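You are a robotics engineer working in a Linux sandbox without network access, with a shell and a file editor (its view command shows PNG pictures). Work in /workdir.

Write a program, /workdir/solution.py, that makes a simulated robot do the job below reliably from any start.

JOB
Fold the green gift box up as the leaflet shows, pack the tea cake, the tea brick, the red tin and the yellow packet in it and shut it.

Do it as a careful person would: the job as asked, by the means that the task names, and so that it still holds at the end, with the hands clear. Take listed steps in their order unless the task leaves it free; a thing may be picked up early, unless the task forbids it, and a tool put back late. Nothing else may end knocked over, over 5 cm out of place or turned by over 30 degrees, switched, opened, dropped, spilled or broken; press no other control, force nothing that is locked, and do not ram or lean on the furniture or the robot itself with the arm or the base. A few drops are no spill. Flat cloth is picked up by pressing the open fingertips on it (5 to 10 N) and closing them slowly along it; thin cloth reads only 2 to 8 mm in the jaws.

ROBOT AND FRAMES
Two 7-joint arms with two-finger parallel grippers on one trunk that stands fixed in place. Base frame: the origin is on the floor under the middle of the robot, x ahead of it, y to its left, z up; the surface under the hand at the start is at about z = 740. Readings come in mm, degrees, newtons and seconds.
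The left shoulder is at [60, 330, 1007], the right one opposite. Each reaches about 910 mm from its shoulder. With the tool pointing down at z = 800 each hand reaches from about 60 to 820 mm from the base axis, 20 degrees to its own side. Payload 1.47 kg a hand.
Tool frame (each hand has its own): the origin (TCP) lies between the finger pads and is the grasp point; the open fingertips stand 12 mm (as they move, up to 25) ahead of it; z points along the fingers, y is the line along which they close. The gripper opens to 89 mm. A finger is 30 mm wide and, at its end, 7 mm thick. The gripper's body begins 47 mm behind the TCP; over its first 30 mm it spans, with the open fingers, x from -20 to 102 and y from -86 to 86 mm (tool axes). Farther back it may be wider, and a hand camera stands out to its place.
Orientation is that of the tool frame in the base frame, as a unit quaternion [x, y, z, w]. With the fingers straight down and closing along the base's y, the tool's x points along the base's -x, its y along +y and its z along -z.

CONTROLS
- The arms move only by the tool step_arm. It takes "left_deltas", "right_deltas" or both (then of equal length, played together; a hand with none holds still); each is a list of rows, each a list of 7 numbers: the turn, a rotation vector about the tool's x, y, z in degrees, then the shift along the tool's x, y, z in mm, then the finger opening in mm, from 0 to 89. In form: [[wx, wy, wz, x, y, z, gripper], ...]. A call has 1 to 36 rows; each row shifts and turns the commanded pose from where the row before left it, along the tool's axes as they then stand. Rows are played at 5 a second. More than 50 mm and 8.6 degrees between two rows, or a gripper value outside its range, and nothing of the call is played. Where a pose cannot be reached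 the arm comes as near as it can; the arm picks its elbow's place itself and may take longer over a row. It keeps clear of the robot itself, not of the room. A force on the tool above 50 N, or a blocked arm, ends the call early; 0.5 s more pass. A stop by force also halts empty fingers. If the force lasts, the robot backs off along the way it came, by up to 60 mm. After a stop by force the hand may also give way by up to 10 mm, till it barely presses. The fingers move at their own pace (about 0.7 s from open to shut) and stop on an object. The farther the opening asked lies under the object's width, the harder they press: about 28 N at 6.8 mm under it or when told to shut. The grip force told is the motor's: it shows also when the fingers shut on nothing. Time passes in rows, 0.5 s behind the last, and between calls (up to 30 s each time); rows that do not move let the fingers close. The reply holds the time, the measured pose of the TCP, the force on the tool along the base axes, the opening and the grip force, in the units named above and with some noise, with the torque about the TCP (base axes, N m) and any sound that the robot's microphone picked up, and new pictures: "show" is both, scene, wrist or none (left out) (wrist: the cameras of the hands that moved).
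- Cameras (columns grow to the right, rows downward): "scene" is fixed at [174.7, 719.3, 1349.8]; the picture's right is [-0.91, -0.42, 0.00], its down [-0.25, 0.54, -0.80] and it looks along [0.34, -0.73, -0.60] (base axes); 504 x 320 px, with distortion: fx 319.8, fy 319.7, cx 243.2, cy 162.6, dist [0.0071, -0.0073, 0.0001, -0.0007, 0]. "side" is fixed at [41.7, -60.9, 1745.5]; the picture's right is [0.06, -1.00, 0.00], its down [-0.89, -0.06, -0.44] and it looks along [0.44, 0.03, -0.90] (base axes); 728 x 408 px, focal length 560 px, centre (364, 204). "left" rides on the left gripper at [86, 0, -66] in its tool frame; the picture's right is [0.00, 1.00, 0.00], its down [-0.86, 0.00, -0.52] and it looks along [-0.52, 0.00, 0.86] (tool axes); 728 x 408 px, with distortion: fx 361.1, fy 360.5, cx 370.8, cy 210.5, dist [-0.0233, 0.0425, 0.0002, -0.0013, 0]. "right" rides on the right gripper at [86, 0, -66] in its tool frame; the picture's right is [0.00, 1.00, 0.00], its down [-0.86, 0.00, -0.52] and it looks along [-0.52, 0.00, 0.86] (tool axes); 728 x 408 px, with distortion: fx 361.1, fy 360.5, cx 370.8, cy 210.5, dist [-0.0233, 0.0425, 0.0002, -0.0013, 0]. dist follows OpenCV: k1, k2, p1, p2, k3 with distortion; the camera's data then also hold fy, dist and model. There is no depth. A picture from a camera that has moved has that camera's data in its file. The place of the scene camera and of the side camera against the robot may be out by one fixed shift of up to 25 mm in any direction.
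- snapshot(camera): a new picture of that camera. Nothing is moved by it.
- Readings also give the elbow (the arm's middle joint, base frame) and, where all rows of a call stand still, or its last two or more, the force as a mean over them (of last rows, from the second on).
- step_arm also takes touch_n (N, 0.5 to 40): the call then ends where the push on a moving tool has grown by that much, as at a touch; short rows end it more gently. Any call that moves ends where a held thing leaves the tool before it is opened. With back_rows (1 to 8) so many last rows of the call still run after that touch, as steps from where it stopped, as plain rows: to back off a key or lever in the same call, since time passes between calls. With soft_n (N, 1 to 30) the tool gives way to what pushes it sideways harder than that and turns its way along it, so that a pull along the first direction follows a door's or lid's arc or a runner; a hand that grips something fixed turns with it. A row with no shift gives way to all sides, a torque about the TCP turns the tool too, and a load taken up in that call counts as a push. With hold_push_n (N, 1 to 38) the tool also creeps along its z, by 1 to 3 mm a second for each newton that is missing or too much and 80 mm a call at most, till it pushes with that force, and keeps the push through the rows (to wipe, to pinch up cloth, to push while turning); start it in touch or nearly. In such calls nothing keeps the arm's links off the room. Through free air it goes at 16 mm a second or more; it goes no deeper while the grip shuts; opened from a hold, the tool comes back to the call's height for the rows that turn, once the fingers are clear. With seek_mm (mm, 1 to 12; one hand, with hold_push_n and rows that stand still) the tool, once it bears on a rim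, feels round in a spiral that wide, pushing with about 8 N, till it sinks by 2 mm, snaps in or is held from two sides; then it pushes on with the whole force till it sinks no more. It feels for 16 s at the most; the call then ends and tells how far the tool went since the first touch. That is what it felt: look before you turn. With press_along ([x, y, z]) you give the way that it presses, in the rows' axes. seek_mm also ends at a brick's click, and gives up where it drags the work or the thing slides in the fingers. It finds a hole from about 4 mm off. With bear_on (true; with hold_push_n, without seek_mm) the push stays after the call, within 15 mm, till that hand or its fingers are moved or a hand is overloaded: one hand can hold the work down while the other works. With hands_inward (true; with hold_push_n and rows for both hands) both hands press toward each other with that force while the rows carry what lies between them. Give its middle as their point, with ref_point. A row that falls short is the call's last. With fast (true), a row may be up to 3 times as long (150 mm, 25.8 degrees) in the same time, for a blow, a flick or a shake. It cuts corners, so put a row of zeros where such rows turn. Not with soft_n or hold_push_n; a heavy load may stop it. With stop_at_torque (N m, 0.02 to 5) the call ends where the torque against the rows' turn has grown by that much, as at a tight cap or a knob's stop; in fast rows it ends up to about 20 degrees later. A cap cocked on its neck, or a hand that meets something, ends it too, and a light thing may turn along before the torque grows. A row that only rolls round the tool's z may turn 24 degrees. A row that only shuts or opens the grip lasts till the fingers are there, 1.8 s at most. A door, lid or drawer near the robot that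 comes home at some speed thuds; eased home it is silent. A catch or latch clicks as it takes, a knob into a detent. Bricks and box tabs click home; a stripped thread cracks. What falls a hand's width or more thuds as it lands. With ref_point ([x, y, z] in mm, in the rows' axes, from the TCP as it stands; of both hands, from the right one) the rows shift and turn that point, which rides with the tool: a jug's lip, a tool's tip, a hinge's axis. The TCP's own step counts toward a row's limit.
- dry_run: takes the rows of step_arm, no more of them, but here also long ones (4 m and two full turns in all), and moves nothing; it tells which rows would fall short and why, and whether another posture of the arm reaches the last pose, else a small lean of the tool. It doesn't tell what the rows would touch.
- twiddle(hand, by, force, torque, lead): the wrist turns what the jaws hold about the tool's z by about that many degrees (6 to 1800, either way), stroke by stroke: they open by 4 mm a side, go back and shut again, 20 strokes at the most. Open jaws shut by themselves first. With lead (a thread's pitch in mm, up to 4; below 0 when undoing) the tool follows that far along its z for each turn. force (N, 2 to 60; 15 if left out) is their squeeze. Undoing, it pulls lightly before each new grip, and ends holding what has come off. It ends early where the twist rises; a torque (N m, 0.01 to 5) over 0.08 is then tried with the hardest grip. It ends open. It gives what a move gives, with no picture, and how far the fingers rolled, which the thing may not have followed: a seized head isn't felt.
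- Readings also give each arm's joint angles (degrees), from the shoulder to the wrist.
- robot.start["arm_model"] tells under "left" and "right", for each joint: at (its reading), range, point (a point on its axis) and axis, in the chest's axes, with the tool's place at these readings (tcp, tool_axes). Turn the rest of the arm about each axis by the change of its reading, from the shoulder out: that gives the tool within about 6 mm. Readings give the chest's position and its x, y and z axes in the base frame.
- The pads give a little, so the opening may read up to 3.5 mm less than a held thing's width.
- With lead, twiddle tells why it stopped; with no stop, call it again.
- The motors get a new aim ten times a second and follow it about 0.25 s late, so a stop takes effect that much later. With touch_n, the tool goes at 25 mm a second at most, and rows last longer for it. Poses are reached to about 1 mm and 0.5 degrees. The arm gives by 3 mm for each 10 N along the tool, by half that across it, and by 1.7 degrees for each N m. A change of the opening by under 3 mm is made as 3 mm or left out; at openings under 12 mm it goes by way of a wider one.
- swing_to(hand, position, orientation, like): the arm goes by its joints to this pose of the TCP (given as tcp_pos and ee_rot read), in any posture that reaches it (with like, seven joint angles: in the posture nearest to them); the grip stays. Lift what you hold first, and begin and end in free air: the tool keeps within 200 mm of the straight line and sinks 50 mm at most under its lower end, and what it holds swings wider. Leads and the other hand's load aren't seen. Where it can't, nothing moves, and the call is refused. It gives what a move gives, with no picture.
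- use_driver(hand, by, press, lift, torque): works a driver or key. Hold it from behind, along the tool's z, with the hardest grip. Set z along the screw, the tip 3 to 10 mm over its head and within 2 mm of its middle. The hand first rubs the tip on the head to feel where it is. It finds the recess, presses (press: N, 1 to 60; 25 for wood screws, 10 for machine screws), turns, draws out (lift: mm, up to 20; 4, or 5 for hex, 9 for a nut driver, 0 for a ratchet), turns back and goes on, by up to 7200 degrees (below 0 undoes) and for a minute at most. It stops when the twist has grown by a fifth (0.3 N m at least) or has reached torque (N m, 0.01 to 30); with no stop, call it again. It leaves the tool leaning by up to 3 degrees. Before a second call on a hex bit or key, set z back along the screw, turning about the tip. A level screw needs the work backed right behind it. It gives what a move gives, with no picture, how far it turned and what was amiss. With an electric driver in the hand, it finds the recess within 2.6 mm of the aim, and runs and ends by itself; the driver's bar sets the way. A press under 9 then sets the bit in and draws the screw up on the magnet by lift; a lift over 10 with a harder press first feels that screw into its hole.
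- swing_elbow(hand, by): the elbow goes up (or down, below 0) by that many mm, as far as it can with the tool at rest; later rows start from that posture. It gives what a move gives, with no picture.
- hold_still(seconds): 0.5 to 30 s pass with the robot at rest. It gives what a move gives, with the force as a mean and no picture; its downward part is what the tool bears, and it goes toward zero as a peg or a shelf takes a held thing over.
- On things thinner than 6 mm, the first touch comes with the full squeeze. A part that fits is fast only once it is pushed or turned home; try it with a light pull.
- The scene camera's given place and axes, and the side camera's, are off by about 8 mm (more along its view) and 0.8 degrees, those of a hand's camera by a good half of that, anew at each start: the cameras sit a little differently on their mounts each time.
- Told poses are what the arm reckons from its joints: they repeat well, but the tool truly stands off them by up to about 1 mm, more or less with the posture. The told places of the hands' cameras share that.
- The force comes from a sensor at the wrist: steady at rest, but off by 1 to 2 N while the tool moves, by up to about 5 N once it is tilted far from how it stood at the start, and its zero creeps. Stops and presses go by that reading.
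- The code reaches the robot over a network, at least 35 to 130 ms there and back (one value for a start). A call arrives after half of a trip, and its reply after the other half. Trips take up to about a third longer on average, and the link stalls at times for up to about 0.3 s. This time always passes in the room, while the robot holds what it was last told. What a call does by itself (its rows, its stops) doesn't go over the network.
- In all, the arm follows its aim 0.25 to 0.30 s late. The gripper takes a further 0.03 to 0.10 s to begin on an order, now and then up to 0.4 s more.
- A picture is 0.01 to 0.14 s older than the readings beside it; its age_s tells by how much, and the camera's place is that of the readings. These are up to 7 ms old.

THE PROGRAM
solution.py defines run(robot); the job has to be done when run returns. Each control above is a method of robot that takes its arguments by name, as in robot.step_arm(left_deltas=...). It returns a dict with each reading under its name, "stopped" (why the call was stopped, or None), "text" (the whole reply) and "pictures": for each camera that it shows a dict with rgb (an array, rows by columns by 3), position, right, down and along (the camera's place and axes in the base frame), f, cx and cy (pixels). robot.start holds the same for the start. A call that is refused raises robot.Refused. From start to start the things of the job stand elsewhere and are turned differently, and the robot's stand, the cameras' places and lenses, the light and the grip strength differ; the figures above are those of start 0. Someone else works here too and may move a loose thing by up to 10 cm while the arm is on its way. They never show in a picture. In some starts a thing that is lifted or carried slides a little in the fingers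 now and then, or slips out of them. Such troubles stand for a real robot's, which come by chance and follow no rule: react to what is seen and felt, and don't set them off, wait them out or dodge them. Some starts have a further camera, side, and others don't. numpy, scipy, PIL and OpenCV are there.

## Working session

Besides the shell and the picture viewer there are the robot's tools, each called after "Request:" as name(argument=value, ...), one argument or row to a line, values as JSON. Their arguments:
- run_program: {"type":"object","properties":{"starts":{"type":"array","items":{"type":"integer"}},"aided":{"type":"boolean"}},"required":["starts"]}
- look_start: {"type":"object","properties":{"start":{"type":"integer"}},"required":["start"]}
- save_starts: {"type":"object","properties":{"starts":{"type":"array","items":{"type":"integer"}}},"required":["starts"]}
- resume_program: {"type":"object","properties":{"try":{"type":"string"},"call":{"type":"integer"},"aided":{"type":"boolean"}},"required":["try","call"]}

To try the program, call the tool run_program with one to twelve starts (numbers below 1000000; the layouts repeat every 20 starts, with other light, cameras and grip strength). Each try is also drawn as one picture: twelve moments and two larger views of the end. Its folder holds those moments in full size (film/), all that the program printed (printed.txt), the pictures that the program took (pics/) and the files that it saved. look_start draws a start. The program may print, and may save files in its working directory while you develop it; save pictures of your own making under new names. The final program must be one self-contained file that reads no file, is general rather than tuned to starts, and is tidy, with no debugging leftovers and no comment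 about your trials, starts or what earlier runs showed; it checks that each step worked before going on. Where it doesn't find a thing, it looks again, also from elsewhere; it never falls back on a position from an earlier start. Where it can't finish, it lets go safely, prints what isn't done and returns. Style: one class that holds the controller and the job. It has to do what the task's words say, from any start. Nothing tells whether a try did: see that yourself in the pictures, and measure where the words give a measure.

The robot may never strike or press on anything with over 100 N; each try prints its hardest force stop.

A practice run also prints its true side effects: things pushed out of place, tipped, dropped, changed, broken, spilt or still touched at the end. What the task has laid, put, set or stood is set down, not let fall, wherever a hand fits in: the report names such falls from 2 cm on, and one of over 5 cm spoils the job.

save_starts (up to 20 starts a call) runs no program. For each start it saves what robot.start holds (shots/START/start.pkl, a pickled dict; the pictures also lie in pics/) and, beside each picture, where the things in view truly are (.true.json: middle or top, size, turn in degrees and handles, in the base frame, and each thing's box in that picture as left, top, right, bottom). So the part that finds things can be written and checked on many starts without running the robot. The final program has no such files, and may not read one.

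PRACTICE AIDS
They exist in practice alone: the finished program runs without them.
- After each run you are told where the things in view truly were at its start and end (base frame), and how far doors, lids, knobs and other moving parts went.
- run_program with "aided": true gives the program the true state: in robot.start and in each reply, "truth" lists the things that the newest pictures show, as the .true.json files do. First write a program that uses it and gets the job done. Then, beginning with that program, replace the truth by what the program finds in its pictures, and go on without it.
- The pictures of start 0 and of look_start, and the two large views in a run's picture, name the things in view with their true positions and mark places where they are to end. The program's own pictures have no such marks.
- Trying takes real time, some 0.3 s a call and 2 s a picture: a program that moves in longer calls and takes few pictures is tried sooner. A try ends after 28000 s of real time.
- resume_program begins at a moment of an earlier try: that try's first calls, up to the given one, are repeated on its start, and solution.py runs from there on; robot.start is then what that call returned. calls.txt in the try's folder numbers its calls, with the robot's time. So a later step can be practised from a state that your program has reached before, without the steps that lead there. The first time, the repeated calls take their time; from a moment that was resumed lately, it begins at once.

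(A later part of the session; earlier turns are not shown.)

Request:
run_program(
  starts=[42,43,45,48],
  aided=true,
)

```text
start 42: the program crashed; ended at 919 s after 413 calls; force stops 0; side effects: gift box lid is still touched; picture: runs/062_start42/film.png
truly, at the start (base frame, mm): green gift box middle [430.0, -12.0, 741.0], turned -21.0 degrees; tea cake middle [576.0, 400.0, 750.0], turned 164.0 degrees; green gift box inside top [430.0, -11.0, 743.0], turned -21.0 degrees; tea brick middle [398.0, -319.0, 749.0], turned 10.0 degrees; red tin middle [366.0, 346.0, 750.0], turned -71.0 degrees; yellow packet middle [565.0, -194.0, 750.0], turned 84.0 degrees; green gift box front wall middle [393.0, -111.0, 741.0], turned to -0.0 degrees (shut 90.0, open 0.0); green gift box right front ear middle [495.0, -151.0, 741.0], turned to -0.0 degrees (shut 90.0, open 0.0); green gift box wall top middle [383.0, -136.0, 741.0], turned to -0.0 degrees (shut 90.0, open 0.0); green gift box inner wall middle [374.0, -161.0, 741.0], turned to 0.0 degrees (shut 90.0, open 0.0); green gift box right side middle [533.0, -51.0, 741.0], turned to 0.0 degrees (shut 90.0, open 0.0); green gift box left front ear middle [289.0, -74.0, 741.0], turned to -0.0 degrees (shut 90.0, open 0.0); green gift box left side middle [327.0, 27.0, 741.0], turned to 0.0 degrees (shut 90.0, open 0.0); green gift box left lid wing middle [409.0, 218.0, 741.0], turned to 0.0 degrees (shut 90.0, open 0.0); green gift box back wall middle [467.0, 86.0, 741.0], turned to -0.0 degrees (shut 90.0, open 0.0); green gift box right back ear middle [569.0, 47.0, 741.0], turned to 0.0 degrees (shut 90.0, open 0.0)
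truly, at the end (base frame, mm): green gift box middle [434.0, -11.0, 742.0], turned -23.0 degrees; tea cake middle [576.0, 400.0, 750.0], turned 164.0 degrees; red tin middle [366.0, 346.0, 750.0], turned -71.0 degrees; yellow packet middle [565.0, -194.0, 750.0], turned 84.0 degrees; green gift box left lid wing middle [425.0, 220.0, 748.0], turned to 20.0 degrees (shut 90.0, open 0.0); green gift box lid middle [514.0, 178.0, 741.0], turned to 0.2 degrees (shut 90.0, open 0.0); green gift box back wall middle [475.0, 86.0, 741.0], turned to -0.2 degrees (shut 90.0, open 0.0); green gift box right lid wing middle [593.0, 148.0, 759.0], turned to 83.7 degrees (shut 90.0, open 0.0); green gift box right back ear middle [520.0, 37.0, 765.0], turned to 91.6 degrees (shut 90.0, open 0.0); green gift box left back ear middle [409.0, 84.0, 765.0], turned to 90.9 degrees (shut 90.0, open 0.0); green gift box lid flap middle [552.0, 266.0, 741.0], turned to 0.1 degrees (shut 90.0, open 0.0); green gift box right side middle [514.0, -45.0, 765.0], turned to 89.6 degrees (shut 90.0, open 0.0); green gift box left side middle [354.0, 23.0, 765.0], turned to 90.2 degrees (shut 90.0, open 0.0); green gift box inner wall middle [405.0, -80.0, 765.0], turned to 89.5 degrees (shut 90.0, open 0.0); green gift box wall top middle [403.0, -83.0, 789.0], turned to 89.7 degrees (shut 90.0, open 0.0); gift box leaflet middle [800.0, 41.0, 873.0], turned -98.0 degrees
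truly, parts that move: green gift box front wall turns from 90 (shut) to 0 (open) degrees: -0 at the start, -0.2 to 90.5 on the way, 89.4 at the end; green gift box right front ear turns from 90 (shut) to 0 (open) degrees: -0 at the start, -41.6 to 152.8 on the way, 89.6 at the end; green gift box wall top turns from 90 (shut) to 0 (open) degrees: -0 at the start, -0 to 97.9 on the way, 89.7 at the end; green gift box inner wall turns from 90 (shut) to 0 (open) degrees: 0 at the start, 0 to 107.9 on the way, 89.5 at the end; green gift box right side turns from 90 (shut) to 0 (open) degrees: 0 at the start, 0 to 150 on the way, 89.6 at the end; green gift box left front ear turns from 90 (shut) to 0 (open) degrees: -0 at the start, -60.7 to 153.7 on the way, 89.6 at the end; green gift box left side turns from 90 (shut) to 0 (open) degrees: 0 at the start, 0 to 155.2 on the way, 90.2 at the end; green gift box left lid wing turns from 90 (shut) to 0 (open) degrees: 0 at the start, -0.1 to 44.5 on the way, 20 at the end
 434 -11 741 -23 0
   laden [0.3 0.1 0. ] [0.2 0.1 0.1]
  preload l [-89.5 244.    4.5] F[-1.7 -0.5  2.8] g47.4 box 434 -11 741 -23 0
  preload l [-85.9 243.9   4.7] F[-2.6 -0.4  4.5] g47.7 box 434 -11 742 -23 0
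  preload l [-81.9 244.4   4.6] F[-2.7 -0.1  4.6] g47.7 box 434 -11 741 -23 0
  first l [-65.4 244.3  33.4] F[0.  0.2 0.1] g50.9 lw=0 box 434 -11 742 -23 0
   laden [0.1 0.1 0. ] [ 0.2 -0.   0.1]
  preload l [-89.2 244.2   4.8] F[-1.6  0.8  2.7] g47.4 box 434 -11 742 -23 0
  preload l [-85.  244.2   4.8] F[-2.1 -0.4  3.9] g47.4 box 434 -11 741 -23 0
  preload l [-81.3 244.4   4.7] F[-2.5  0.4  4.1] g47.4 box 434 -11 741 -23 0
  first l [-65.4 245.3  32.7] F[-0.1  0.2 -0.2] g50.9 lw=0 box 434 -11 742 -23 0
   laden [ 0.   0.2 -0.2] [ 0.3  0.1 -0.1]
Trouble while trying to raise the left wing: the left wing slips off the finger.
  look mis 0.002 vs truth 0.7 -0.5 0.2 vs last 0.7 0.1 -1.6 front=90/89 top=87/90 inner=93/89 rs=90/90 ls=90/90 rfe=90/90 lfe=90/90 rbe=92/92 lbe=91/91 rw=83/84 lw=-4/0
== raise the left wing t=870 cpu=144
pair 18 ('right', 20, 22, 47, 2, 1, 0)
  hover mis 0.007 vs truth 1.0 -3.1 0.9 vs last 0.3 -2.6 0.7
  press r [ 11.6 175.5   7.8] F[ 6.9 -0.6 37.7] g66.6 box 434 -11 742 -23 0
  hover mis 0.001 vs truth -0.4 -0.2 0.3 vs last -1.1 0.4 0.1
  preload l [-96.8 243.1   1.7] F[-12.1   1.4   1.6] g49.3 box 434 -11 742 -23 0
  preload l [-96.5 243.1   1.4] F[-14.2   1.8   2.8] g49.6 box 434 -11 742 -23 0
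  first l [-82.6 243.1  32.3] F[-12.7   2.4   6. ] g53.1 lw=44 box 434 -11 742 -23 0
   laden [-12.6   2.2   6.2] [ 0.  -0.3  0.2]
Traceback (most recent call last):
  File "solution.py", line 1531, in run
    b.work()
    ~~~~~~^^
  File "solution.py", line 1488, in work
    self.insist(steps[0])
    ~~~~~~~~~~~^^^^^^^^^^
  File "solution.py", line 1467, in insist
    step.action()
    ~~~~~~~~~~~^^
  File "solution.py", line 1439, in with_room
    action()
    ~~~~~~^^
  File "solution.py", line 1082, in raise_flap
    self.move(hand, [self.at_edge(flap, *bend[0][:4], 10 * flap.out + up * Z) for up in (45, 0)[angle < 14:]], step=10)
                                                                                        ~~~~~~~^^^^^^^^^^^^^
TypeError: slice indices must be integers or None or have an __index__ method

start 43: the program ran to its end; ended at 1192 s after 537 calls; force stops 5, the hardest at 64 N; side effects: none; picture: runs/062_start43/film.png
truly, at the start (base frame, mm): green gift box middle [448.0, 26.0, 741.0], turned 178.0 degrees; tea cake middle [452.0, 403.0, 750.0], turned -1.0 degrees; green gift box inside top [448.0, 24.0, 743.0], turned 178.0 degrees; tea brick middle [576.0, -296.0, 749.0], turned -21.0 degrees; red tin middle [374.0, 318.0, 750.0], turned 95.0 degrees; yellow packet middle [369.0, -419.0, 750.0], turned -163.0 degrees; green gift box lid middle [439.0, -179.0, 741.0], turned to 0.0 degrees (shut 90.0, open 0.0); green gift box right lid wing middle [339.0, -178.0, 741.0], turned to 0.0 degrees (shut 90.0, open 0.0); green gift box lid flap middle [435.0, -275.0, 741.0], turned to 0.0 degrees (shut 90.0, open 0.0); green gift box back wall middle [443.0, -79.0, 741.0], turned to -0.0 degrees (shut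 90.0, open 0.0); green gift box inner wall middle [455.0, 184.0, 741.0], turned to 0.0 degrees (shut 90.0, open 0.0); green gift box left lid wing middle [539.0, -187.0, 741.0], turned to 0.0 degrees (shut 90.0, open 0.0); green gift box wall top middle [454.0, 158.0, 741.0], turned to -0.0 degrees (shut 90.0, open 0.0); green gift box front wall middle [452.0, 131.0, 741.0], turned to -0.0 degrees (shut 90.0, open 0.0); green gift box right back ear middle [334.0, -74.0, 741.0], turned to 0.0 degrees (shut 90.0, open 0.0); green gift box right front ear middle [343.0, 138.0, 741.0], turned to -0.0 degrees (shut 90.0, open 0.0)
truly, at the end (base frame, mm): green gift box middle [470.0, 151.0, 741.0], turned -180.0 degrees; tea cake middle [507.0, 194.0, 753.0], turned -89.0 degrees; green gift box inside top [470.0, 150.0, 743.0], turned -180.0 degrees; tea brick middle [434.0, 192.0, 752.0], turned -90.0 degrees; red tin middle [508.0, 124.0, 753.0], turned -83.0 degrees; yellow packet middle [433.0, 117.0, 753.0], turned 180.0 degrees; green gift box wall top middle [469.0, 230.0, 789.0], turned to 85.5 degrees (shut 90.0, open 0.0); green gift box front wall middle [469.0, 233.0, 765.0], turned to 89.4 degrees (shut 90.0, open 0.0); green gift box inner wall middle [469.0, 226.0, 766.0], turned to 93.5 degrees (shut 90.0, open 0.0); green gift box right side middle [383.0, 151.0, 765.0], turned to 88.9 degrees (shut 90.0, open 0.0); green gift box left side middle [556.0, 152.0, 765.0], turned to 89.5 degrees (shut 90.0, open 0.0); green gift box lid flap middle [470.0, -22.0, 918.0], turned to 85.3 degrees (shut 90.0, open 0.0); green gift box right back ear middle [409.0, 75.0, 765.0], turned to 93.7 degrees (shut 90.0, open 0.0); green gift box left back ear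 middle [530.0, 74.0, 765.0], turned to 91.8 degrees (shut 90.0, open 0.0); green gift box right lid wing middle [384.0, 12.0, 851.0], turned to 76.1 degrees (shut 90.0, open 0.0); green gift box back wall middle [470.0, 52.0, 757.0], turned to 42.1 degrees (shut 90.0, open 0.0)
truly, parts that move: green gift box lid turns from 90 (shut) to 0 (open) degrees: 0 at the start, -0.8 to 42.1 on the way, 19.3 at the end; green gift box right lid wing turns from 90 (shut) to 0 (open) degrees: 0 at the start, 0 to 145.4 on the way, 76.1 at the end; green gift box lid flap turns from 90 (shut) to 0 (open) degrees: 0 at the start, 0 to 144.2 on the way, 85.3 at the end; green gift box back wall turns from 90 (shut) to 0 (open) degrees: -0 at the start, -0.4 to 91 on the way, 42.1 at the end; green gift box inner wall turns from 90 (shut) to 0 (open) degrees: 0 at the start, 0 to 108.6 on the way, 93.5 at the end; green gift box left lid wing turns from 90 (shut) to 0 (open) degrees: 0 at the start, 0 to 147.4 on the way, 87.3 at the end; green gift box wall top turns from 90 (shut) to 0 (open) degrees: -0 at the start, -0 to 97.8 on the way, 85.5 at the end; green gift box front wall turns from 90 (shut) to 0 (open) degrees: -0 at the start, -0.3 to 90.4 on the way, 89.4 at the end
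red one
Trouble while trying to shut the lid: a hand met too much resistance.
  look mis 0.007 vs truth 1.3 1.0 0.1 vs last 1.0 19.9 0.2 front=90/89 top=87/87 inner=93/92 back=33/21 lid=28/18 tuck=80/85 rs=90/89 ls=90/90 rfe=90/90 lfe=90/90 rbe=95/94 lbe=93/92 rw=87/78 lw=86/87
== shut the lid t=1038 cpu=161
pair 22 ('left', 22, 24, 23, 0, 0, 0)
  hover mis 0.003 vs truth 0.2 -0.3 0.0 vs last -1.1 -1.3 -0.0
  press l [  1.7 -85.1  47.3] F[ 1.5 -1.  19.4] g36.8 box 464 84 741 179 0
  hover mis 0.036 vs truth -1.0 0.5 0.3 vs last -2.3 -0.5 0.2
CUT [] stopped in row 20 (right hand): the force on the tool passed its limit at 61 N (the readings are from after the stop); the commanded pose is now the measured one
Trouble while trying to shut the lid: a hand met too much resistance.
  look mis 0.007 vs truth 1.6 0.5 -0.0 vs last 2.3 20.4 -0.1 front=90/89 top=87/86 inner=93/93 back=38/21 lid=23/19 tuck=82/85 rs=90/89 ls=90/90 rfe=90/90 lfe=90/90 rbe=94/94 lbe=95/92 rw=88/77 lw=86/87
== shut the lid t=1086 cpu=170
pair 22 ('left', 22, 24, 23, 0, 0, 0)
  hover mis 0.003 vs truth 0.5 -0.6 0.3 vs last -1.1 -1.0 0.3
  press l [  1.3 -84.7  47.9] F[ 1.9  0.7 18. ] g36.8 box 466 105 741 179 0
  hover mis 0.026 vs truth -0.3 -0.4 0.3 vs last -1.9 -0.9 0.4
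CUT [] stopped in row 20 (right hand): the force on the tool passed its limit at 62 N (the readings are from after the stop); the commanded pose is now the measured one
Trouble while trying to shut the lid: a hand met too much resistance.
  look mis 0.006 vs truth 1.3 0.5 -0.5 vs last 0.7 21.0 0.5 front=90/89 top=87/86 inner=93/93 back=40/21 lid=21/19 tuck=83/85 rs=90/89 ls=90/90 rfe=90/90 lfe=90/90 rbe=89/94 lbe=95/92 rw=89/77 lw=87/87
== shut the lid t=1133 cpu=178
pair 22 ('left', 22, 24, 23, 0, 0, 0)
  hover mis 0.003 vs truth 0.8 -0.5 -0.6 vs last -0.5 -1.0 -0.1
  press l [  1.1 -85.   47.7] F[ 2.2  0.1 17.3] g36.8 box 467 126 741 180 0
  hover mis 0.025 vs truth -1.3 0.4 0.7 vs last -1.6 -0.1 0.1
CUT [] stopped in row 20 (right hand): the force on the tool passed its limit at 60 N (the readings are from after the stop); the commanded pose is now the measured one
Trouble while trying to shut the lid: a hand met too much resistance.
  look mis 0.007 vs truth 0.9 1.4 -0.3 vs last 2.5 25.9 0.1 front=90/89 top=87/86 inner=93/94 back=46/21 lid=14/19 tuck=86/85 rs=90/89 ls=90/90 rfe=90/90 lfe=90/90 rbe=82/94 lbe=95/92 rw=88/76 lw=87/87
Giving up: could not shut the lid. Not done: shut the lid.
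end t=1192 cpu=187 09:40:52

start 45: the program ran to its end; ended at 1415 s after 578 calls; force stops 5, the hardest at 56 N; side effects: none; picture: runs/062_start45/film.png
truly, at the start (base frame, mm): green gift box middle [578.0, 104.0, 741.0], turned 174.0 degrees; tea cake middle [712.0, 323.0, 750.0], turned 124.0 degrees; green gift box inside top [578.0, 103.0, 743.0], turned 174.0 degrees; tea brick middle [567.0, -281.0, 749.0], turned -18.0 degrees; red tin middle [539.0, 417.0, 750.0], turned 171.0 degrees; yellow packet middle [513.0, -400.0, 750.0], turned -26.0 degrees; green gift box right lid wing middle [456.0, -92.0, 741.0], turned to 0.0 degrees (shut 90.0, open 0.0); green gift box lid middle [555.0, -100.0, 741.0], turned to 0.0 degrees (shut 90.0, open 0.0); green gift box lid flap middle [545.0, -195.0, 741.0], turned to 0.0 degrees (shut 90.0, open 0.0); green gift box right back ear middle [457.0, 12.0, 741.0], turned to 0.0 degrees (shut 90.0, open 0.0); green gift box right front ear middle [480.0, 223.0, 741.0], turned to -0.0 degrees (shut 90.0, open 0.0); green gift box right side middle [468.0, 116.0, 741.0], turned to 0.0 degrees (shut 90.0, open 0.0); green gift box back wall middle [566.0, 0.0, 741.0], turned to -0.0 degrees (shut 90.0, open 0.0); green gift box left lid wing middle [655.0, -114.0, 741.0], turned to 0.0 degrees (shut 90.0, open 0.0); green gift box front wall middle [589.0, 209.0, 741.0], turned to -0.0 degrees (shut 90.0, open 0.0); green gift box wall top middle [592.0, 236.0, 741.0], turned to -0.0 degrees (shut 90.0, open 0.0)
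truly, at the end (base frame, mm): green gift box middle [538.0, 274.0, 741.0], turned -178.0 degrees; tea cake middle [573.0, 320.0, 753.0], turned 127.0 degrees; green gift box inside top [538.0, 272.0, 743.0], turned -178.0 degrees; tea brick middle [499.0, 316.0, 752.0], turned -88.0 degrees; red tin middle [573.0, 242.0, 753.0], turned -10.0 degrees; yellow packet middle [502.0, 234.0, 753.0], turned -178.0 degrees; green gift box wall top middle [535.0, 352.0, 789.0], turned to 86.3 degrees (shut 90.0, open 0.0); green gift box front wall middle [535.0, 355.0, 765.0], turned to 89.4 degrees (shut 90.0, open 0.0); green gift box inner wall middle [535.0, 348.0, 766.0], turned to 92.9 degrees (shut 90.0, open 0.0); green gift box right side middle [451.0, 271.0, 765.0], turned to 89.0 degrees (shut 90.0, open 0.0); green gift box right lid wing middle [456.0, 135.0, 853.0], turned to 76.1 degrees (shut 90.0, open 0.0); green gift box right back ear middle [480.0, 195.0, 765.0], turned to 93.7 degrees (shut 90.0, open 0.0); green gift box lid flap middle [543.0, 106.0, 920.0], turned to 86.5 degrees (shut 90.0, open 0.0); green gift box left side middle [625.0, 276.0, 765.0], turned to 89.3 degrees (shut 90.0, open 0.0); green gift box lid middle [543.0, 124.0, 842.0], turned to 20.0 degrees (shut 90.0, open 0.0); green gift box back wall middle [541.0, 175.0, 758.0], turned to 43.4 degrees (shut 90.0, open 0.0)
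truly, parts that move: green gift box right lid wing turns from 90 (shut) to 0 (open) degrees: 0 at the start, 0 to 140.6 on the way, 76.1 at the end; green gift box lid turns from 90 (shut) to 0 (open) degrees: 0 at the start, -0.6 to 42 on the way, 20 at the end; green gift box lid flap turns from 90 (shut) to 0 (open) degrees: 0 at the start, 0 to 145.2 on the way, 86.5 at the end; green gift box right back ear turns from 90 (shut) to 0 (open) degrees: 0 at the start, -55.3 to 160.1 on the way, 93.7 at the end; green gift box right front ear turns from 90 (shut) to 0 (open) degrees: -0 at the start, -55.4 to 152.9 on the way, 89.6 at the end; green gift box right side turns from 90 (shut) to 0 (open) degrees: 0 at the start, 0 to 153.6 on the way, 89 at the end; green gift box back wall turns from 90 (shut) to 0 (open) degrees: -0 at the start, -0.4 to 91 on the way, 43.4 at the end; green gift box left lid wing turns from 90 (shut) to 0 (open) degrees: 0 at the start, 0 to 144.7 on the way, 85.5 at the end
vs last 1.3 33.2 0.4 front=90/89 top=87/88 inner=93/92 back=43/22 lid=16/18 tuck=86/86 rs=90/89 ls=90/89 rfe=90/90 lfe=90/90 rbe=86/94 lbe=90/89 rw=77/78 lw=87/86
== shut the lid t=1166 cpu=251
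pair 22 ('left', 22, 24, 23, 0, 0, 0)
posture left [ 13.8   0.2 -14.2   0.2   2.5   0.5  -1.6]
  hover mis 0.003 vs truth -1.2 -0.9 -0.4 vs last -1.4 -1.0 -0.0
  press l [  0.7 -84.5  48.2] F[ 2.1  0.7 17.5] g36.8 box 535 174 741 180 0
  hover mis 0.004 vs truth 0.7 0.0 -0.2 vs last 0.6 -0.0 0.2
CUT [] stopped in row 20 (right hand): the force on the tool passed its limit at 53 N (the readings are from after the stop); the commanded pose is now the measured one
Trouble while trying to shut the lid: a hand met too much resistance.
searches 4
  look mis 0.036 vs truth 0.7 -0.5 -0.0 vs last 1.6 32.4 1.4 front=90/89 top=87/87 inner=93/92 back=43/22 lid=17/19 tuck=85/86 rs=90/89 ls=90/89 rfe=90/90 lfe=90/90 rbe=86/94 lbe=89/89 rw=75/78 lw=88/86
== shut the lid t=1238 cpu=292
pair 22 ('left', 22, 24, 23, 0, 0, 0)
  hover mis 0.003 vs truth -0.7 -0.9 -0.3 vs last -1.4 -0.4 -0.2
  press l [  1.3 -85.3  48.1] F[ 2.3 -0.3 18.9] g36.8 box 536 207 741 -179 0
  hover mis 0.004 vs truth 1.7 -0.9 -0.1 vs last 1.0 -0.5 -0.1
CUT [] stopped in row 20 (right hand): the force on the tool passed its limit at 51 N (the readings are from after the stop); the commanded pose is now the measured one
Trouble while trying to shut the lid: a hand met too much resistance.
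searches 4
  look mis 0.030 vs truth 1.4 0.7 -0.2 vs last 1.7 35.1 -0.2 front=90/89 top=87/86 inner=93/93 back=51/22 lid=8/19 tuck=89/86 rs=90/89 ls=90/89 rfe=90/90 lfe=90/90 rbe=86/94 lbe=89/89 rw=74/77 lw=84/86
== shut the lid t=1310 cpu=337
pair 22 ('left', 22, 24, 23, 0, 0, 0)
  hover mis 0.004 vs truth -0.2 -0.8 0.2 vs last -1.6 -1.4 0.5
  press l [  0.7 -84.9  48.2] F[ 2.3  0.1 19.2] g36.5 box 537 241 741 -179 0
  hover mis 0.017 vs truth 1.0 0.3 0.3 vs last -0.4 -0.4 0.5
CUT [] stopped in row 20 (right hand): the force on the tool passed its limit at 50 N (the readings are from after the stop); the commanded pose is now the measured one
Trouble while trying to shut the lid: a hand met too much resistance.
plan left 22 False 6
searches 4
  look mis 0.016 vs truth 1.0 0.2 -0.6 vs last 0.6 32.6 0.6 front=90/89 top=87/86 inner=93/93 back=50/22 lid=12/20 tuck=90/86 rs=90/89 ls=90/89 rfe=90/90 lfe=90/90 rbe=89/94 lbe=89/89 rw=74/76 lw=84/86
Giving up: could not shut the lid. Not done: shut the lid.
end t=1415 cpu=378 09:46:11

start 48: the program crashed; ended at 714 s after 330 calls; force stops 0; side effects: gift box lid is still touched; picture: runs/062_start48/film.png
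truly, at the start (base frame, mm): green gift box middle [556.0, -13.0, 741.0], turned -157.0 degrees; tea cake middle [576.0, 281.0, 750.0], turned -103.0 degrees; green gift box inside top [557.0, -15.0, 743.0], turned -157.0 degrees; tea brick middle [406.0, -433.0, 749.0], turned 12.0 degrees; red tin middle [492.0, 454.0, 750.0], turned -151.0 degrees; yellow packet middle [382.0, -152.0, 750.0], turned 114.0 degrees; green gift box right back ear middle [496.0, -153.0, 741.0], turned to 0.0 degrees (shut 90.0, open 0.0); green gift box right side middle [455.0, -57.0, 741.0], turned to 0.0 degrees (shut 90.0, open 0.0); green gift box inner wall middle [494.0, 133.0, 741.0], turned to 0.0 degrees (shut 90.0, open 0.0); green gift box wall top middle [504.0, 108.0, 741.0], turned to -0.0 degrees (shut 90.0, open 0.0); green gift box right lid wing middle [546.0, -244.0, 741.0], turned to 0.0 degrees (shut 90.0, open 0.0); green gift box back wall middle [598.0, -110.0, 741.0], turned to -0.0 degrees (shut 90.0, open 0.0); green gift box front wall middle [515.0, 83.0, 741.0], turned to -0.0 degrees (shut 90.0, open 0.0); green gift box right front ear middle [413.0, 42.0, 741.0], turned to -0.0 degrees (shut 90.0, open 0.0); green gift box lid middle [637.0, -202.0, 741.0], turned to 0.0 degrees (shut 90.0, open 0.0); green gift box left front ear middle [615.0, 129.0, 741.0], turned to -0.0 degrees (shut 90.0, open 0.0)
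truly, at the end (base frame, mm): green gift box middle [513.0, -33.0, 742.0], turned -156.0 degrees; tea cake middle [576.0, 281.0, 750.0], turned -103.0 degrees; tea brick middle [406.0, -433.0, 749.0], turned 12.0 degrees; red tin middle [492.0, 454.0, 750.0], turned -151.0 degrees; yellow packet middle [370.0, -244.0, 750.0], turned 114.0 degrees; green gift box right lid wing middle [507.0, -264.0, 747.0], turned to 19.3 degrees (shut 90.0, open 0.0); green gift box lid middle [596.0, -221.0, 741.0], turned to 0.2 degrees (shut 90.0, open 0.0); green gift box back wall middle [556.0, -129.0, 741.0], turned to -0.2 degrees (shut 90.0, open 0.0); green gift box left lid wing middle [689.0, -183.0, 742.0], turned to 0.5 degrees (shut 90.0, open 0.0); green gift box right back ear middle [489.0, -127.0, 765.0], turned to 93.3 degrees (shut 90.0, open 0.0); green gift box lid flap middle [635.0, -308.0, 742.0], turned to 0.3 degrees (shut 90.0, open 0.0); green gift box left side middle [592.0, 2.0, 765.0], turned to 90.5 degrees (shut 90.0, open 0.0); green gift box right side middle [434.0, -68.0, 765.0], turned to 90.2 degrees (shut 90.0, open 0.0); green gift box wall top middle [482.0, 39.0, 789.0], turned to 87.1 degrees (shut 90.0, open 0.0); green gift box front wall middle [480.0, 42.0, 765.0], turned to 89.4 degrees (shut 90.0, open 0.0); gift box leaflet middle [874.0, 14.0, 873.0], turned -93.0 degrees
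truly, parts that move: green gift box right back ear turns from 90 (shut) to 0 (open) degrees: 0 at the start, -60.6 to 159 on the way, 93.3 at the end; green gift box right side turns from 90 (shut) to 0 (open) degrees: 0 at the start, 0 to 155.2 on the way, 90.2 at the end; green gift box inner wall turns from 90 (shut) to 0 (open) degrees: 0 at the start, 0 to 108.6 on the way, 92 at the end; green gift box wall top turns from 90 (shut) to 0 (open) degrees: -0 at the start, -0 to 97.1 on the way, 87.1 at the end; green gift box right lid wing turns from 90 (shut) to 0 (open) degrees: 0 at the start, 0 to 43.2 on the way, 19.3 at the end; green gift box back wall turns from 90 (shut) to 0 (open) degrees: -0 at the start, -0.6 to 0.3 on the way, -0.2 at the end; green gift box front wall turns from 90 (shut) to 0 (open) degrees: -0 at the start, -0.1 to 90.8 on the way, 89.4 at the end; green gift box right front ear turns from 90 (shut) to 0 (open) degrees: -0 at the start, -60.6 to 154.6 on the way, 89.6 at the end
 wing t=628 cpu=103
pair 21 ('left', 20, 22, 47, 1, 1, 0)
  hover mis 0.002 vs truth -2.3 3.3 0.4 vs last -1.9 2.6 0.1
CUT [] stopped in row 14 (left hand): the arm was blocked; the commanded pose is now the measured one
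  no press l [-12.5 176.1  11. ] F[-0.  -1.5  4.3] g60.0 box 515 -32 741 -157 0
Trouble while trying to raise the right wing: the box is not under the hand as it should be.
  look mis 0.002 vs truth -1.3 1.0 0.3 vs last 0.0 -0.6 -0.0 front=90/89 top=87/87 inner=93/92 rs=90/90 ls=90/91 rfe=90/90 lfe=90/90 rbe=93/93 lbe=92/92
== raise the right wing t=665 cpu=111
pair 21 ('left', 21, 22, 47, 1, 1, 0)
swing refused it found no way there; nothing moved
posture left [ 138.2 -123.3 -108.5   -5.1 -100.    25.2 -310.3]
  hover mis 0.000 vs truth -3.9 2.9 0.3 vs last -2.6 1.9 0.0
  press l [-11.6 175.6   7.4] F[-8.9  1.1 36.8] g66.0 box 514 -33 742 -157 0
  hover mis 0.002 vs truth 0.2 -0.4 0.1 vs last 0.5 -1.5 -0.2
  preload r [ 96.4 243.1   1.9] F[12.7  1.   3.7] g49.2 box 514 -33 742 -157 0
  preload r [ 96.2 243.2   1.7] F[14.4  2.2  4.7] g49.5 box 514 -33 742 -157 0
  first r [ 75.8 240.9  33. ] F[-0.1  0.2  0. ] g51.3 rw=0 box 514 -33 742 -157 0
   laden [-0.1  0.2  0. ] [-0.1 -0.1  0. ]
  preload r [ 95.9 243.2   2. ] F[11.5  1.5  2.5] g49.2 box 514 -33 742 -157 0
  preload r [ 95.6 243.1   1.8] F[14.4  2.5  3. ] g50.1 box 514 -33 742 -157 0
  preload r [ 95.1 243.5   1.4] F[17.9  1.6  6. ] g50.7 box 514 -33 742 -157 0
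  first r [ 81.2 243.9  32.2] F[14.6  1.6  7.1] g53.1 rw=43 box 513 -33 742 -156 0
   laden [14.3  1.7  7.2] [-0.  -0.3  0.3]
Traceback (most recent call last):
  File "solution.py", line 1531, in run
    b.work()
    ~~~~~~^^
  File "solution.py", line 1488, in work
    self.insist(steps[0])
    ~~~~~~~~~~~^^^^^^^^^^
  File "solution.py", line 1467, in insist
    step.action()
    ~~~~~~~~~~~^^
  File "solution.py", line 1439, in with_room
    action()
    ~~~~~~^^
  File "solution.py", line 1082, in raise_flap
    self.move(hand, [self.at_edge(flap, *bend[0][:4], 10 * flap.out + up * Z) for up in (45, 0)[angle < 14:]], step=10)
                                                                                        ~~~~~~~^^^^^^^^^^^^^
TypeError: slice indices must be integers or None or have an __index__ method
```

```bash
cd /workdir; cat > w/lg.sh <<'E'
#!/bin/sh
# usage: lg.sh run from to
sed -n "/$2/,/$3/p" /workdir/runs/$1*/printed.txt | grep -v "^  hover mis 0.00" | sed -E 's/ box ([-0-9]+ [-0-9]+) 74[0-9] / @\1 /; s/ front=90\/[0-9]+ top=87\/[0-9]+ inner=93\/[0-9]+//; s/ rs=90\/[0-9]+ ls=90\/[0-9]+ rfe=90\/[0-9]+ lfe=90\/[0-9]+//; s/  +/ /g; s/; the commanded pose is now the measured one//' | cut -c1-190
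E
chmod +x w/lg.sh; w/lg.sh 062_start42 "^wall" "Traceback" | head -150
```

```text
wall 09:19:19
posture right [ 13.7 -0.1 -14. 0.2 0.4 0.1 -0.3]
calibrate 0.0014 0.0016
survey 740.700041199588 250 Match(score=0.8893962502479553, spot=array([710, 60]), heading=-8.0) {'left': array([-1. , 4.7, 3. , -0.1, -0.2, 0.3]), 'right': array([ 3.2, 3.7, -4.5, -0.5, -0.
 look mis 0.002 vs truth -0.2 0.1 0.3 vs last -1.2 -0.1 0.1
== raise the right side t=81 cpu=32
pair 25 ('left', 24, 24, 43, 0, 1, 2)
 press l [-28.2 0.9 7.9] F[-5.9 -0.3 35.1] g65.3 @430 -12 -21 0
 preload r [103.7 0.6 2. ] F[14.4 -0.8 3.3] g58.9 @430 -12 -21 0
 first r [87.8 0.4 38.6] F[13.3 -0.2 6.5] g62.7 rs=44 @430 -12 -21 0
 laden [13.1 -0.2 6.5] [0.2 0.1 0.1]
 second r [49.2 -0.2 26.8] F[ 7.9 -1.6 10.6] g17.3 rs=145 @430 -12 -21 0
 look mis 0.002 vs truth -0.0 -0.2 0.4 vs last 0.2 -0.3 0.1 rs=88/88 rfe=-20/-19 rbe=-21/-24
== raise the left side t=151 cpu=41
pair 24 ('right', 23, 24, 43, 0, 1, 2)
 press r [25.6 -1.4 7.2] F[ 6.3 -3.6 39.3] g65.6 @430 -12 -21 0
 preload l [-104.3 -0.1 2.3] F[-11.9 -2.5 -0.2] g57.9 @430 -12 -21 0
 preload l [-103.9 -0.1 1.9] F[-14.3 -1.7 1.3] g58.9 @430 -12 -21 0
 first l [-88.2 0.3 39.7] F[-12.1 -1.4 6. ] g61.4 ls=46 @430 -12 -21 0
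 laden [-11.9 -1.3 6.2] [ 0.2 -0.2 -0.2]
 second l [-48.4 0.8 23.2] F[-12.5 2.3 13.6] g17.6 ls=150 @430 -12 -21 0
 look mis 0.003 vs truth 0.1 -0.1 0.5 vs last 0.2 1.1 0.1 rs=88/88 ls=91/92 rfe=-19/-19 lfe=-34/-33 rbe=-21/-19 lbe=-31/-33
== turn the back ears in t=225 cpu=54
pair 26 ('right', 22, 24, 31, 0, 0, 0)
 press r [ -1.6 -105.9 5.4] F[-0.4 1.4 19.2] g62.4 @430 -11 -21 0
 over l [61.9 50.7 20.6] F[-0.6 0.3 0.2] g0.0 rbe=157 @429 -11 -20 0
 over l [-61.4 50.4 19.2] F[ 0.7 0.2 -0.2] g0.0 lbe=157 @430 -12 -21 0
 look mis 0.002 vs truth 0.1 -0.5 0.3 vs last -0.1 -1.3 -0.2 rs=78/78 ls=81/82 rfe=-19/-19 lfe=-34/-33 rbe=92/92 lbe=92/92
== turn the front ears in t=301 cpu=65
pair 27 ('left', 22, 23, 72, 0, 1, 0)
 press l [ -1.5 109.6 9. ] F[-0.6 -0.6 18.5] g62.1 @430 -12 -21 0
 over r [ 61.8 -53.8 25.8] F[-0.5 -0.4 0.3] g0.0 rfe=153 @430 -12 -21 0
 over r [-62.1 -53.8 24.6] F[ 0.6 -0.1 0.3] g0.0 lfe=154 @430 -12 -21 0
 look mis 0.002 vs truth 0.7 -0.1 0.3 vs last -0.3 0.4 -0.0 rs=76/77 ls=80/80 rfe=88/89 lfe=89/90 rbe=92/92 lbe=92/92
== lock the front wall t=375 cpu=74
pair 22 ('left', 22, 19, 42, 0, 1, 0)
 press l [-2.9 43.8 8.5] F[-1.1 7.7 35.6] g32.6 @429 -12 -21 0
 square r [ 1.1 -169.1 54. ] F[0.1 0.1 0.1] g56.0 front=-0 top=1 inner=-0 rs=89 ls=85 rfe=89 lfe=90 @429 -13 -21 0
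 preload r [ 0.2 -151.8 2.5] F[ 3.8 -12.6 0.9] g58.2 @429 -13 -21 0
 preload r [ -0.2 -151.6 2.4] F[ 2.9 -14. 0.5] g58.9 @429 -13 -21 0
 preload r [ -0.3 -151. 2.4] F[ 1.8 -14.8 1.5] g59.2 @429 -13 -21 0
 first r [ -0.3 -132.4 47.5] F[ -0.1 -11. 11.4] g58.2 inner=48 front=-0 top=10 @429 -12 -21 0
 laden [ 0.2 -2.5 0.8] [0.1 0.5 0.2]
 pinch r [ 0.3 -89.7 48. ] F[-1.1 -0.7 -0.2] g3.2 front=81 top=4 inner=6 rs=89 ls=84 rfe=89 lfe=90 @429 -12 -21 0
 behind r [ 0.9 -152.4 56.4] F[0.2 0.1 0.3] g25.3 front=38 top=42 inner=14 rs=89 ls=84 rfe=89 lfe=90 @430 -12 -21 0
 up r [ 1.2 -70.1 51.7] F[ 1.8 -1.6 2.6] g32.3 front=87 top=57 inner=24 rs=89 ls=84 rfe=89 lfe=91 @430 -12 -21 0
 r r [ 0.9 -67. 46.4] F[-0.5 -1.3 4. ] g36.8 front=88 top=62 inner=28 rs=89 ls=85 rfe=90 lfe=94 @430 -12 -21 0
 r r [ 1. -64.2 40.2] F[ 0.1 -1.2 3.7] g40.0 front=90 top=65 inner=33 rs=89 ls=86 rfe=90 lfe=96 @430 -12 -21 0
 r r [ 1.2 -63.9 32.9] F[ 0.2 -1.3 3. ] g38.7 front=90 top=77 inner=37 rs=89 ls=88 rfe=90 lfe=94 @430 -12 -21 0
 r r [ 1.4 -64. 25.9] F[-0.4 -2.4 5.1] g38.1 front=90 top=88 inner=37 rs=89 ls=89 rfe=90 lfe=93 @430 -12 -21 0
 r r [ 0.8 -65. 19. ] F[ 0.9 -2.6 4.6] g35.8 front=90 top=96 inner=40 rs=90 ls=90 rfe=90 lfe=93 @430 -12 -21 0
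 roll r [ 1.6 -67.4 13.7] F[-0.6 -4.3 7.6] g31.7 front=90 top=98 inner=48 rs=90 ls=90 rfe=90 lfe=92 @430 -12 -21 0
 clamp r [ 1.7 -74. 9.4] F[0.7 1.5 6.9] g19.2 front=89 top=81 inner=86 @430 -12 -21 0
 clamp r [ 0.6 -78.6 9.4] F[-2. -5.4 11.7] g9.6 front=90 top=72 inner=108 @429 -12 -21 0
 press r [ 0.7 -76.1 49.1] F[-1.6 -0.2 25. ] g0.0 @429 -12 -21 0
 home 2 r [ 0.9 -77.1 63.7] F[-0.4 0.3 -0.2] g0.0 front=89 top=90 inner=89 @429 -12 -21 0
 look mis 0.002 vs truth -0.1 -1.1 0.0 vs last -0.8 -0.1 -0.2 rbe=92/92 lbe=91/91
== raise the right wing t=488 cpu=81
pair 22 ('right', 21, 22, 47, 1, 1, 0)
 press r [-13.3 174.3 8.8] F[-7.7 2.8 36.3] g64.3 @429 -11 -21 0
 preload l [ 95.6 242.6 1.5] F[ 9.6 -0.5 5.9] g49.3 @429 -12 -21 0
 preload l [ 95.1 242.5 1.3] F[14.6 0. 3.8] g49.9 @429 -12 -21 0
 first l [ 80.1 244.7 30.2] F[13. 2.9 5.7] g53.8 rw=41 @430 -12 -20 0
 laden [13.1 2.8 5.6] [-0.3 -0.2 0. ]
 second l [ 49. 241. 21.2] F[ 3.7 -1.7 2.3] g17.6 rw=141 @430 -12 -20 0
 look mis 0.002 vs truth 0.7 -0.6 0.1 vs last 2.8 -1.4 1.0 rbe=92/92 lbe=91/91 rw=83/141
== raise the left wing t=574 cpu=91
pair 19 ('right', 22, 22, 31, 2, 0, 0)
CUT [] stopped in row 4 (right hand): the arm was blocked
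 press r [ 11. 175.7 6.1] F[-0.9 -0.2 2.9] g60.5 @432 -12 -20 0
CUT [' as the arm can: row 9 (row 9: joint 2, 7 at its end (1 is at the shoulder); short by 10.0 mm and 4.0 degrees)'] None
Trouble while trying to raise the left wing: the left hand was stopped on its way.
 look mis 0.002 vs truth 0.8 -0.2 0.1 vs last 1.1 1.4 0.1 rbe=92/92 lbe=90/91 rw=83/84 lw=-4/1
== raise the left wing t=620 cpu=104
pair 19 ('right', 22, 22, 31, 2, 0, 0)
CUT [] stopped in row 4 (right hand): the arm was blocked
 press r [ 12.6 175.9 5.8] F[-1. -1.3 5. ] g60.8 @433 -11 -20 0
 preload l [-88.7 243.9 4.7] F[-1. 0.5 2.6] g46.7 @434 -12 -21 0
 preload l [-85.3 243.6 5. ] F[-1.5 0.5 3. ] g46.7 @434 -12 -21 0
 preload l [-81.7 243.3 5. ] F[-2. 0.6 3.5] g46.7 @434 -12 -21 0
 first l [-65.6 244. 33.6] F[-0.1 0.2 0. ] g50.6 lw=0 @434 -12 -21 0
 laden [0. 0.2 0. ] [-0. 0.1 0.1]
 preload l [-90. 243.9 4.3] F[-1. 0.1 2.1] g46.7 @434 -12 -21 0
 preload l [-85.3 244.4 5. ] F[-1.7 0.1 2.9] g46.7 @434 -12 -21 0
 preload l [-82. 244.1 4.9] F[-2.4 0.2 4.1] g47.4 @434 -12 -21 0
 first l [-65.9 244. 33.6] F[0. 0.5 0.1] g50.6 lw=0 @434 -12 -21 0
 laden [-0. 0.3 0.1] [-0.1 0.2 0.2]
 preload l [-89.1 244.2 4.7] F[-0.8 0.5 3.7] g46.7 @434 -12 -21 0
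 preload l [-86.1 244.1 4.7] F[-3. 0.5 4.9] g47.4 @434 -12 -22 0
 preload l [-82.3 244.4 4.9] F[-3. -0.1 5.1] g47.4 @434 -12 -22 0
 first l [-65.9 243.8 33.7] F[-0.2 0.2 0. ] g50.6 lw=0 @434 -12 -22 0
 laden [-0. 0.3 0. ] [-0.1 0.3 0.1]
Trouble while trying to raise the left wing: the left wing slips off the finger.
 look mis 0.002 vs truth 1.0 -0.7 -0.4 vs last 1.2 -0.6 -1.5 rbe=92/92 lbe=90/91 rw=82/84 lw=-3/0
== raise the left wing t=721 cpu=116
pair 19 ('right', 21, 22, 31, 2, 0, 0)
CUT [] stopped in row 4 (right hand): the arm was blocked
 press r [ 12.3 176. 6.3] F[-1. -1.3 5.3] g60.2 @435 -11 -21 0
CUT ['s the arm can: row 10 (row 10: joint 2, 7 at its end (1 is at the shoulder); short by 17.0 mm and 7.0 degrees)'] None
Trouble while trying to raise the left wing: the left hand was stopped on its way.
 look mis 0.002 vs truth 0.1 -0.6 -0.3 vs last 0.1 1.1 0.1 rbe=92/92 lbe=91/91 rw=83/84 lw=-3/0
== raise the left wing t=769 cpu=129
pair 19 ('right', 21, 22, 31, 2, 0, 0)
CUT [] stopped in row 4 (right hand): the arm was blocked
 press r [ 11. 175.4 5.8] F[-1.2 -1.1 4.7] g61.1 @435 -10 -21 0
 preload l [-89.1 243.9 4.6] F[-2.1 0.4 3.4] g47.4 @435 -11 -23 0
 preload l [-85.7 244.3 4.9] F[-2.5 0.1 4.2] g47.4 @435 -11 -23 0
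 preload l [-81. 243.8 4.9] F[-1.9 0.2 3.3] g47.4 @435 -11 -23 0
 first l [-66.3 244. 33.4] F[0.1 0. 0. ] g50.9 lw=0 @434 -11 -23 0
 laden [0.3 0.1 0. ] [0.2 0.1 0.1]
 preload l [-89.5 244. 4.5] F[-1.7 -0.5 2.8] g47.4 @434 -11 -23 0
 preload l [-85.9 243.9 4.7] F[-2.6 -0.4 4.5] g47.7 @434 -11 -23 0
 preload l [-81.9 244.4 4.6] F[-2.7 -0.1 4.6] g47.7 @434 -11 -23 0
 first l [-65.4 244.3 33.4] F[0. 0.2 0.1] g50.9 lw=0 @434 -11 -23 0
 laden [0.1 0.1 0. ] [ 0.2 -0. 0.1]
 preload l [-89.2 244.2 4.8] F[-1.6 0.8 2.7] g47.4 @434 -11 -23 0
 preload l [-85. 244.2 4.8] F[-2.1 -0.4 3.9] g47.4 @434 -11 -23 0
 preload l [-81.3 244.4 4.7] F[-2.5 0.4 4.1] g47.4 @434 -11 -23 0
 first l [-65.4 245.3 32.7] F[-0.1 0.2 -0.2] g50.9 lw=0 @434 -11 -23 0
 laden [ 0. 0.2 -0.2] [ 0.3 0.1 -0.1]
Trouble while trying to raise the left wing: the left wing slips off the finger.
 look mis 0.002 vs truth 0.7 -0.5 0.2 vs last 0.7 0.1 -1.6 rbe=92/92 lbe=91/91 rw=83/84 lw=-4/0
== raise the left wing t=870 cpu=144
pair 18 ('right', 20, 22, 47, 2, 1, 0)
 press r [ 11.6 175.5 7.8] F[ 6.9 -0.6 37.7] g66.6 @434 -11 -23 0
 preload l [-96.8 243.1 1.7] F[-12.1 1.4 1.6] g49.3 @434 -11 -23 0
 preload l [-96.5 243.1 1.4] F[-14.2 1.8 2.8] g49.6 @434 -11 -23 0
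 first l [-82.6 243.1 32.3] F[-12.7 2.4 6. ] g53.1 lw=44 @434 -11 -23 0
 laden [-12.6 2.2 6.2] [ 0. -0.3 0.2]
Traceback (most recent call last):
```

```bash
cd /workdir; w/lg.sh 062_start43 "== lock" "Trouble while trying to shut" | head -120
```

```text
== lock the front wall t=387 cpu=73
pair 26 ('right', 22, 23, 42, 0, 1, 0)
 hover mis 0.011 vs truth -1.8 -0.9 0.1 vs last -2.6 -1.5 0.3
 press r [ 1. 44.5 10. ] F[ 2.6 6.4 36.8] g32.4 @450 27 178 0
 hover mis 0.011 vs truth 0.6 -0.5 -0.1 vs last -0.3 -1.2 0.0
 square l [ -0.7 -168.4 54. ] F[ 0.1 -0.1 0. ] g56.0 front=0 top=1 inner=-0 rs=91 ls=89 rfe=89 lfe=89 @450 28 178 0
 preload l [ -0.5 -150.3 2.7] F[ -2.5 -15. 1.3] g58.8 @450 27 178 0
 first l [ 0.2 -131.9 48. ] F[-1.8 -5. 1.8] g57.2 inner=40 front=6 top=11 @450 27 178 0
 laden [-0.2 -2.7 0.3] [ 0.1 0. -0.1]
 pinch l [ -0.1 -88.8 47.2] F[ 2.8 -1.1 -0.2] g3.6 front=81 top=4 inner=7 rs=91 ls=89 rfe=89 lfe=89 @450 27 178 0
 behind l [ -1. -152.2 54.9] F[-0.2 -0.1 0. ] g25.2 front=36 top=42 inner=15 rs=91 ls=89 rfe=89 lfe=89 @451 27 178 0
 up l [ -0.7 -69.5 50.7] F[-0.5 -2. 2.6] g32.4 front=86 top=61 inner=24 rs=91 ls=89 rfe=90 lfe=89 @451 27 178 0
 r l [ -0.7 -67. 44.8] F[ 0.7 -1.1 2.5] g35.6 front=87 top=67 inner=26 rs=91 ls=89 rfe=90 lfe=89 @451 27 178 0
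 r l [ -0.6 -64.1 38.4] F[ 0.8 -0.4 2.3] g38.8 front=90 top=74 inner=29 rs=91 ls=89 rfe=90 lfe=90 @451 27 178 0
 r l [ -1.1 -62.7 32.2] F[ 0.3 -0.3 2.8] g38.8 front=90 top=82 inner=32 rs=91 ls=89 rfe=90 lfe=90 @451 27 178 0
 r l [ -0.9 -62.9 24.9] F[0.2 0.3 2.9] g39.2 front=90 top=91 inner=35 rs=91 ls=89 rfe=90 lfe=90 @451 27 178 0
 r l [ -1.5 -64.7 17.7] F[ 0.4 -1.2 3.9] g36.0 front=89 top=97 inner=41 rs=91 ls=90 rfe=90 lfe=90 @451 27 178 0
 roll l [ -1.7 -66.6 12. ] F[-0.6 -0.6 4.3] g31.6 front=89 top=98 inner=50 rs=91 ls=90 rfe=90 lfe=90 @451 27 178 0
 clamp l [ -1.4 -77.2 7.8] F[ 0.7 -1.6 7.3] g9.2 front=90 top=72 inner=109 @451 26 178 0
 press l [ -0.6 -76.5 49.8] F[ 1.6 0.2 22.5] g0.0 @451 26 178 0 heard: click, click
 home 2 l [ -0.8 -77.8 64.4] F[ 0.1 -0.1 -0.2] g0.0 front=89 top=88 inner=91 @451 26 178 0
 look mis 0.003 vs truth 1.7 1.1 -0.1 vs last 0.8 -0.5 0.1 rbe=94/94 lbe=93/92
== raise the right wing t=494 cpu=81
pair 26 ('right', 23, 24, 40, 0, 1, 0)
 press r [-29.8 219.2 7.9] F[-4.8 2.5 37.6] g65.6 @450 26 178 0
 preload l [ 95.9 219.3 2.4] F[13.6 3. 3.3] g49.2 @450 26 178 0
 preload l [ 95.7 219.3 2.2] F[15.2 2.1 4.1] g49.6 @450 26 178 0
 first l [ 71. 212.7 30.3] F[0. 0. 0.] g50.8 rw=3 @453 27 178 0
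 laden [0. 0. 0.2] [-0.1 -0. 0. ]
 preload l [ 95.2 219.8 2.4] F[13.1 4.9 2.8] g49.2 @453 27 178 0
 preload l [ 94.8 219.7 2.3] F[15.4 3.6 4.1] g49.6 @453 27 178 0
 preload l [ 94.8 219.7 1.9] F[16.4 3.1 4.2] g50.0 @453 27 178 0
 first l [ 79.3 218.7 33.3] F[14.1 0.8 9. ] g53.2 rw=50 @455 27 177 0
 laden [5.4 1.2 1.4] [ 0.1 -0.1 0.1]
 second l [ 47.8 218.4 21.9] F[3.8 0.1 2.3] g18.0 rw=145 @455 27 177 0
 look mis 0.003 vs truth 1.6 1.7 0.0 vs last 4.9 1.5 -0.9 rbe=93/94 lbe=92/92 rw=87/86
== raise the left wing t=579 cpu=91
pair 27 ('left', 24, 24, 38, 0, 1, 0)
 hover mis 0.010 vs truth -0.3 0.7 0.2 vs last -2.0 -1.0 0.2
 press l [ 31.6 215.3 7. ] F[ 8.3 -2.1 37.1] g67.2 @455 27 177 0
 preload r [-95.8 218.1 2.5] F[-10.3 1.6 6.7] g48.8 @455 27 177 0
 preload r [-95.3 218.2 2.5] F[-15. 0.7 2.8] g49.6 @455 27 177 0
 first r [-82. 218.3 32.3] F[-14.8 1. 7.4] g54.0 lw=44 @455 27 177 0
 laden [-14.8 1.1 7.6] [0. 0. 0.1]
 second r [-49.6 218.9 21.3] F[-4.5 -0.1 2.7] g17.2 lw=146 @455 27 177 0
arrived left [-1.6 -1.3 0.3]
 look mis 0.003 vs truth 1.3 1.8 0.3 vs last -0.3 0.2 0.3 rbe=93/94 lbe=92/92 rw=86/86 lw=88/146
== raise the tuck t=650 cpu=98
pair 25 ('left', 22, 25, 39, 0, 1, 0)
 press l [ 3.1 168.9 7.5] F[ 1.1 -8.6 36.7] g66.4 @455 27 177 0
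arrived right [ 0.9 -0.4 -1.3]
 preload r [ -1.2 296.2 2.7] F[-2.9 16.7 1.7] g50.8 @455 27 177 0
 first r [ -0.8 280.7 35.8] F[-2.4 11.3 7.7] g54.0 tuck=49 @455 27 177 0
 laden [-2.1 11.4 7.9] [ 0. -0.1 0. ]
 second r [ -0.5 249.1 23.8] F[-1.1 1.8 2.1] g17.6 tuck=144 @455 27 177 0
 look mis 0.003 vs truth 2.1 2.2 0.2 vs last 0.8 0.4 -0.1 tuck=81/86 rbe=92/93 lbe=90/92 rw=86/86 lw=88/87
== pack the tea cake t=720 cpu=108
 grip l [ 24.7 -374.1 3.3] F[-0.1 -0. -0.3] g55.6 @455 27 177 0
 down l [-34.5 -31.6 4.5] F[-0.1 -0. 0. ] g55.6 @455 27 177 0
 look mis 0.003 vs truth 1.5 2.7 0.0 vs last 0.4 0.4 -0.2 tuck=81/86 rbe=92/93 lbe=91/92 rw=86/86 lw=87/87
== pack the tea brick t=756 cpu=115
 grip r [-135.6 319.1 3.4] F[0.1 0. 0. ] g42.0 @456 27 177 0
 down r [ 36.9 -31. 5.2] F[-0.3 -0.5 2. ] g42.0 @456 27 177 0
 look mis 0.003 vs truth 1.4 2.8 0.0 vs last -0.0 0.1 0.0 tuck=80/86 rbe=92/93 lbe=90/92 rw=86/86 lw=88/87
== pack the red tin t=805 cpu=123
 grip l [ 97.8 -285.5 3.6] F[ 0. 0. -0.3] g52.4 @456 27 177 0
 down l [-37.8 36.9 4.7] F[-0. 0.1 -0.2] g52.4 @456 27 177 0
 look mis 0.004 vs truth 1.9 2.3 0.1 vs last 0.5 -0.5 0.0 tuck=81/85 rbe=93/93 lbe=91/92 rw=87/86 lw=88/87
== pack the yellow packet t=843 cpu=129
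 grip r [ 64.3 454.3 2.8] F[-0.2 -0.1 -0.4] g49.6 @456 27 177 0
 down r [38. 38.5 4.3] F[-0.1 0.1 -0.4] g49.6 @456 27 177 0
 look mis 0.004 vs truth 1.9 2.6 0.1 vs last -0.0 0.3 0.1 tuck=81/85 rbe=94/93 lbe=91/92 rw=85/86 lw=88/87
== lift the lid t=885 cpu=136
pair 27 ('left', 22, 22, 107, 0, 0, 1)
posture left [ 11.4 -0.2 -11.4 0.3 -0.1 -0.2 -0. ]
 press l [ 2.2 -84.9 46.6] F[ 0.5 1. 19.2] g37.2 @456 27 177 0
 hover mis 0.019 vs truth -1.0 1.1 -0.2 vs last -2.9 -1.4 -0.3
 pinch r [-82.6 213.2 19.3] F[ 1.4 -1.3 0.6] g2.8 l [ 2.1 -85.2 46.3] F[ 1.5 -0.6 19.8] g37.2 lid=0 tuck=85 @457 27 177 0
 lift r [-84.2 135.2 123.8] F[ 2.1 2.9 -0.4] g3.2 l [ 1.5 -85.9 45.9] F[ 1. -1.7 19.1] g36.8 lid=4 tuck=85 @458 26 178 1
 look mis 0.003 vs truth 1.6 0.6 0.1 vs last 1.7 -1.9 0.9 back=16/0 lid=4/-1 tuck=83/85 rbe=95/93 lbe=93/92 rw=85/86 lw=86/87
== shut the lid t=938 cpu=146
pair 28 ('left', 22, 22, 68, 0, 0, 0)
 press l [ 1.9 -85.1 47.3] F[ 1.7 -0.7 20.6] g37.2 @458 26 178 0
 hover mis 0.047 vs truth -2.4 8.3 0.8 vs last -4.0 6.6 0.7
CUT [] stopped in row 29 (right hand): the force on the tool passed its limit at 63 N (the readings are from after the stop)
Trouble while trying to shut the lid: a hand met too much resistance.
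```

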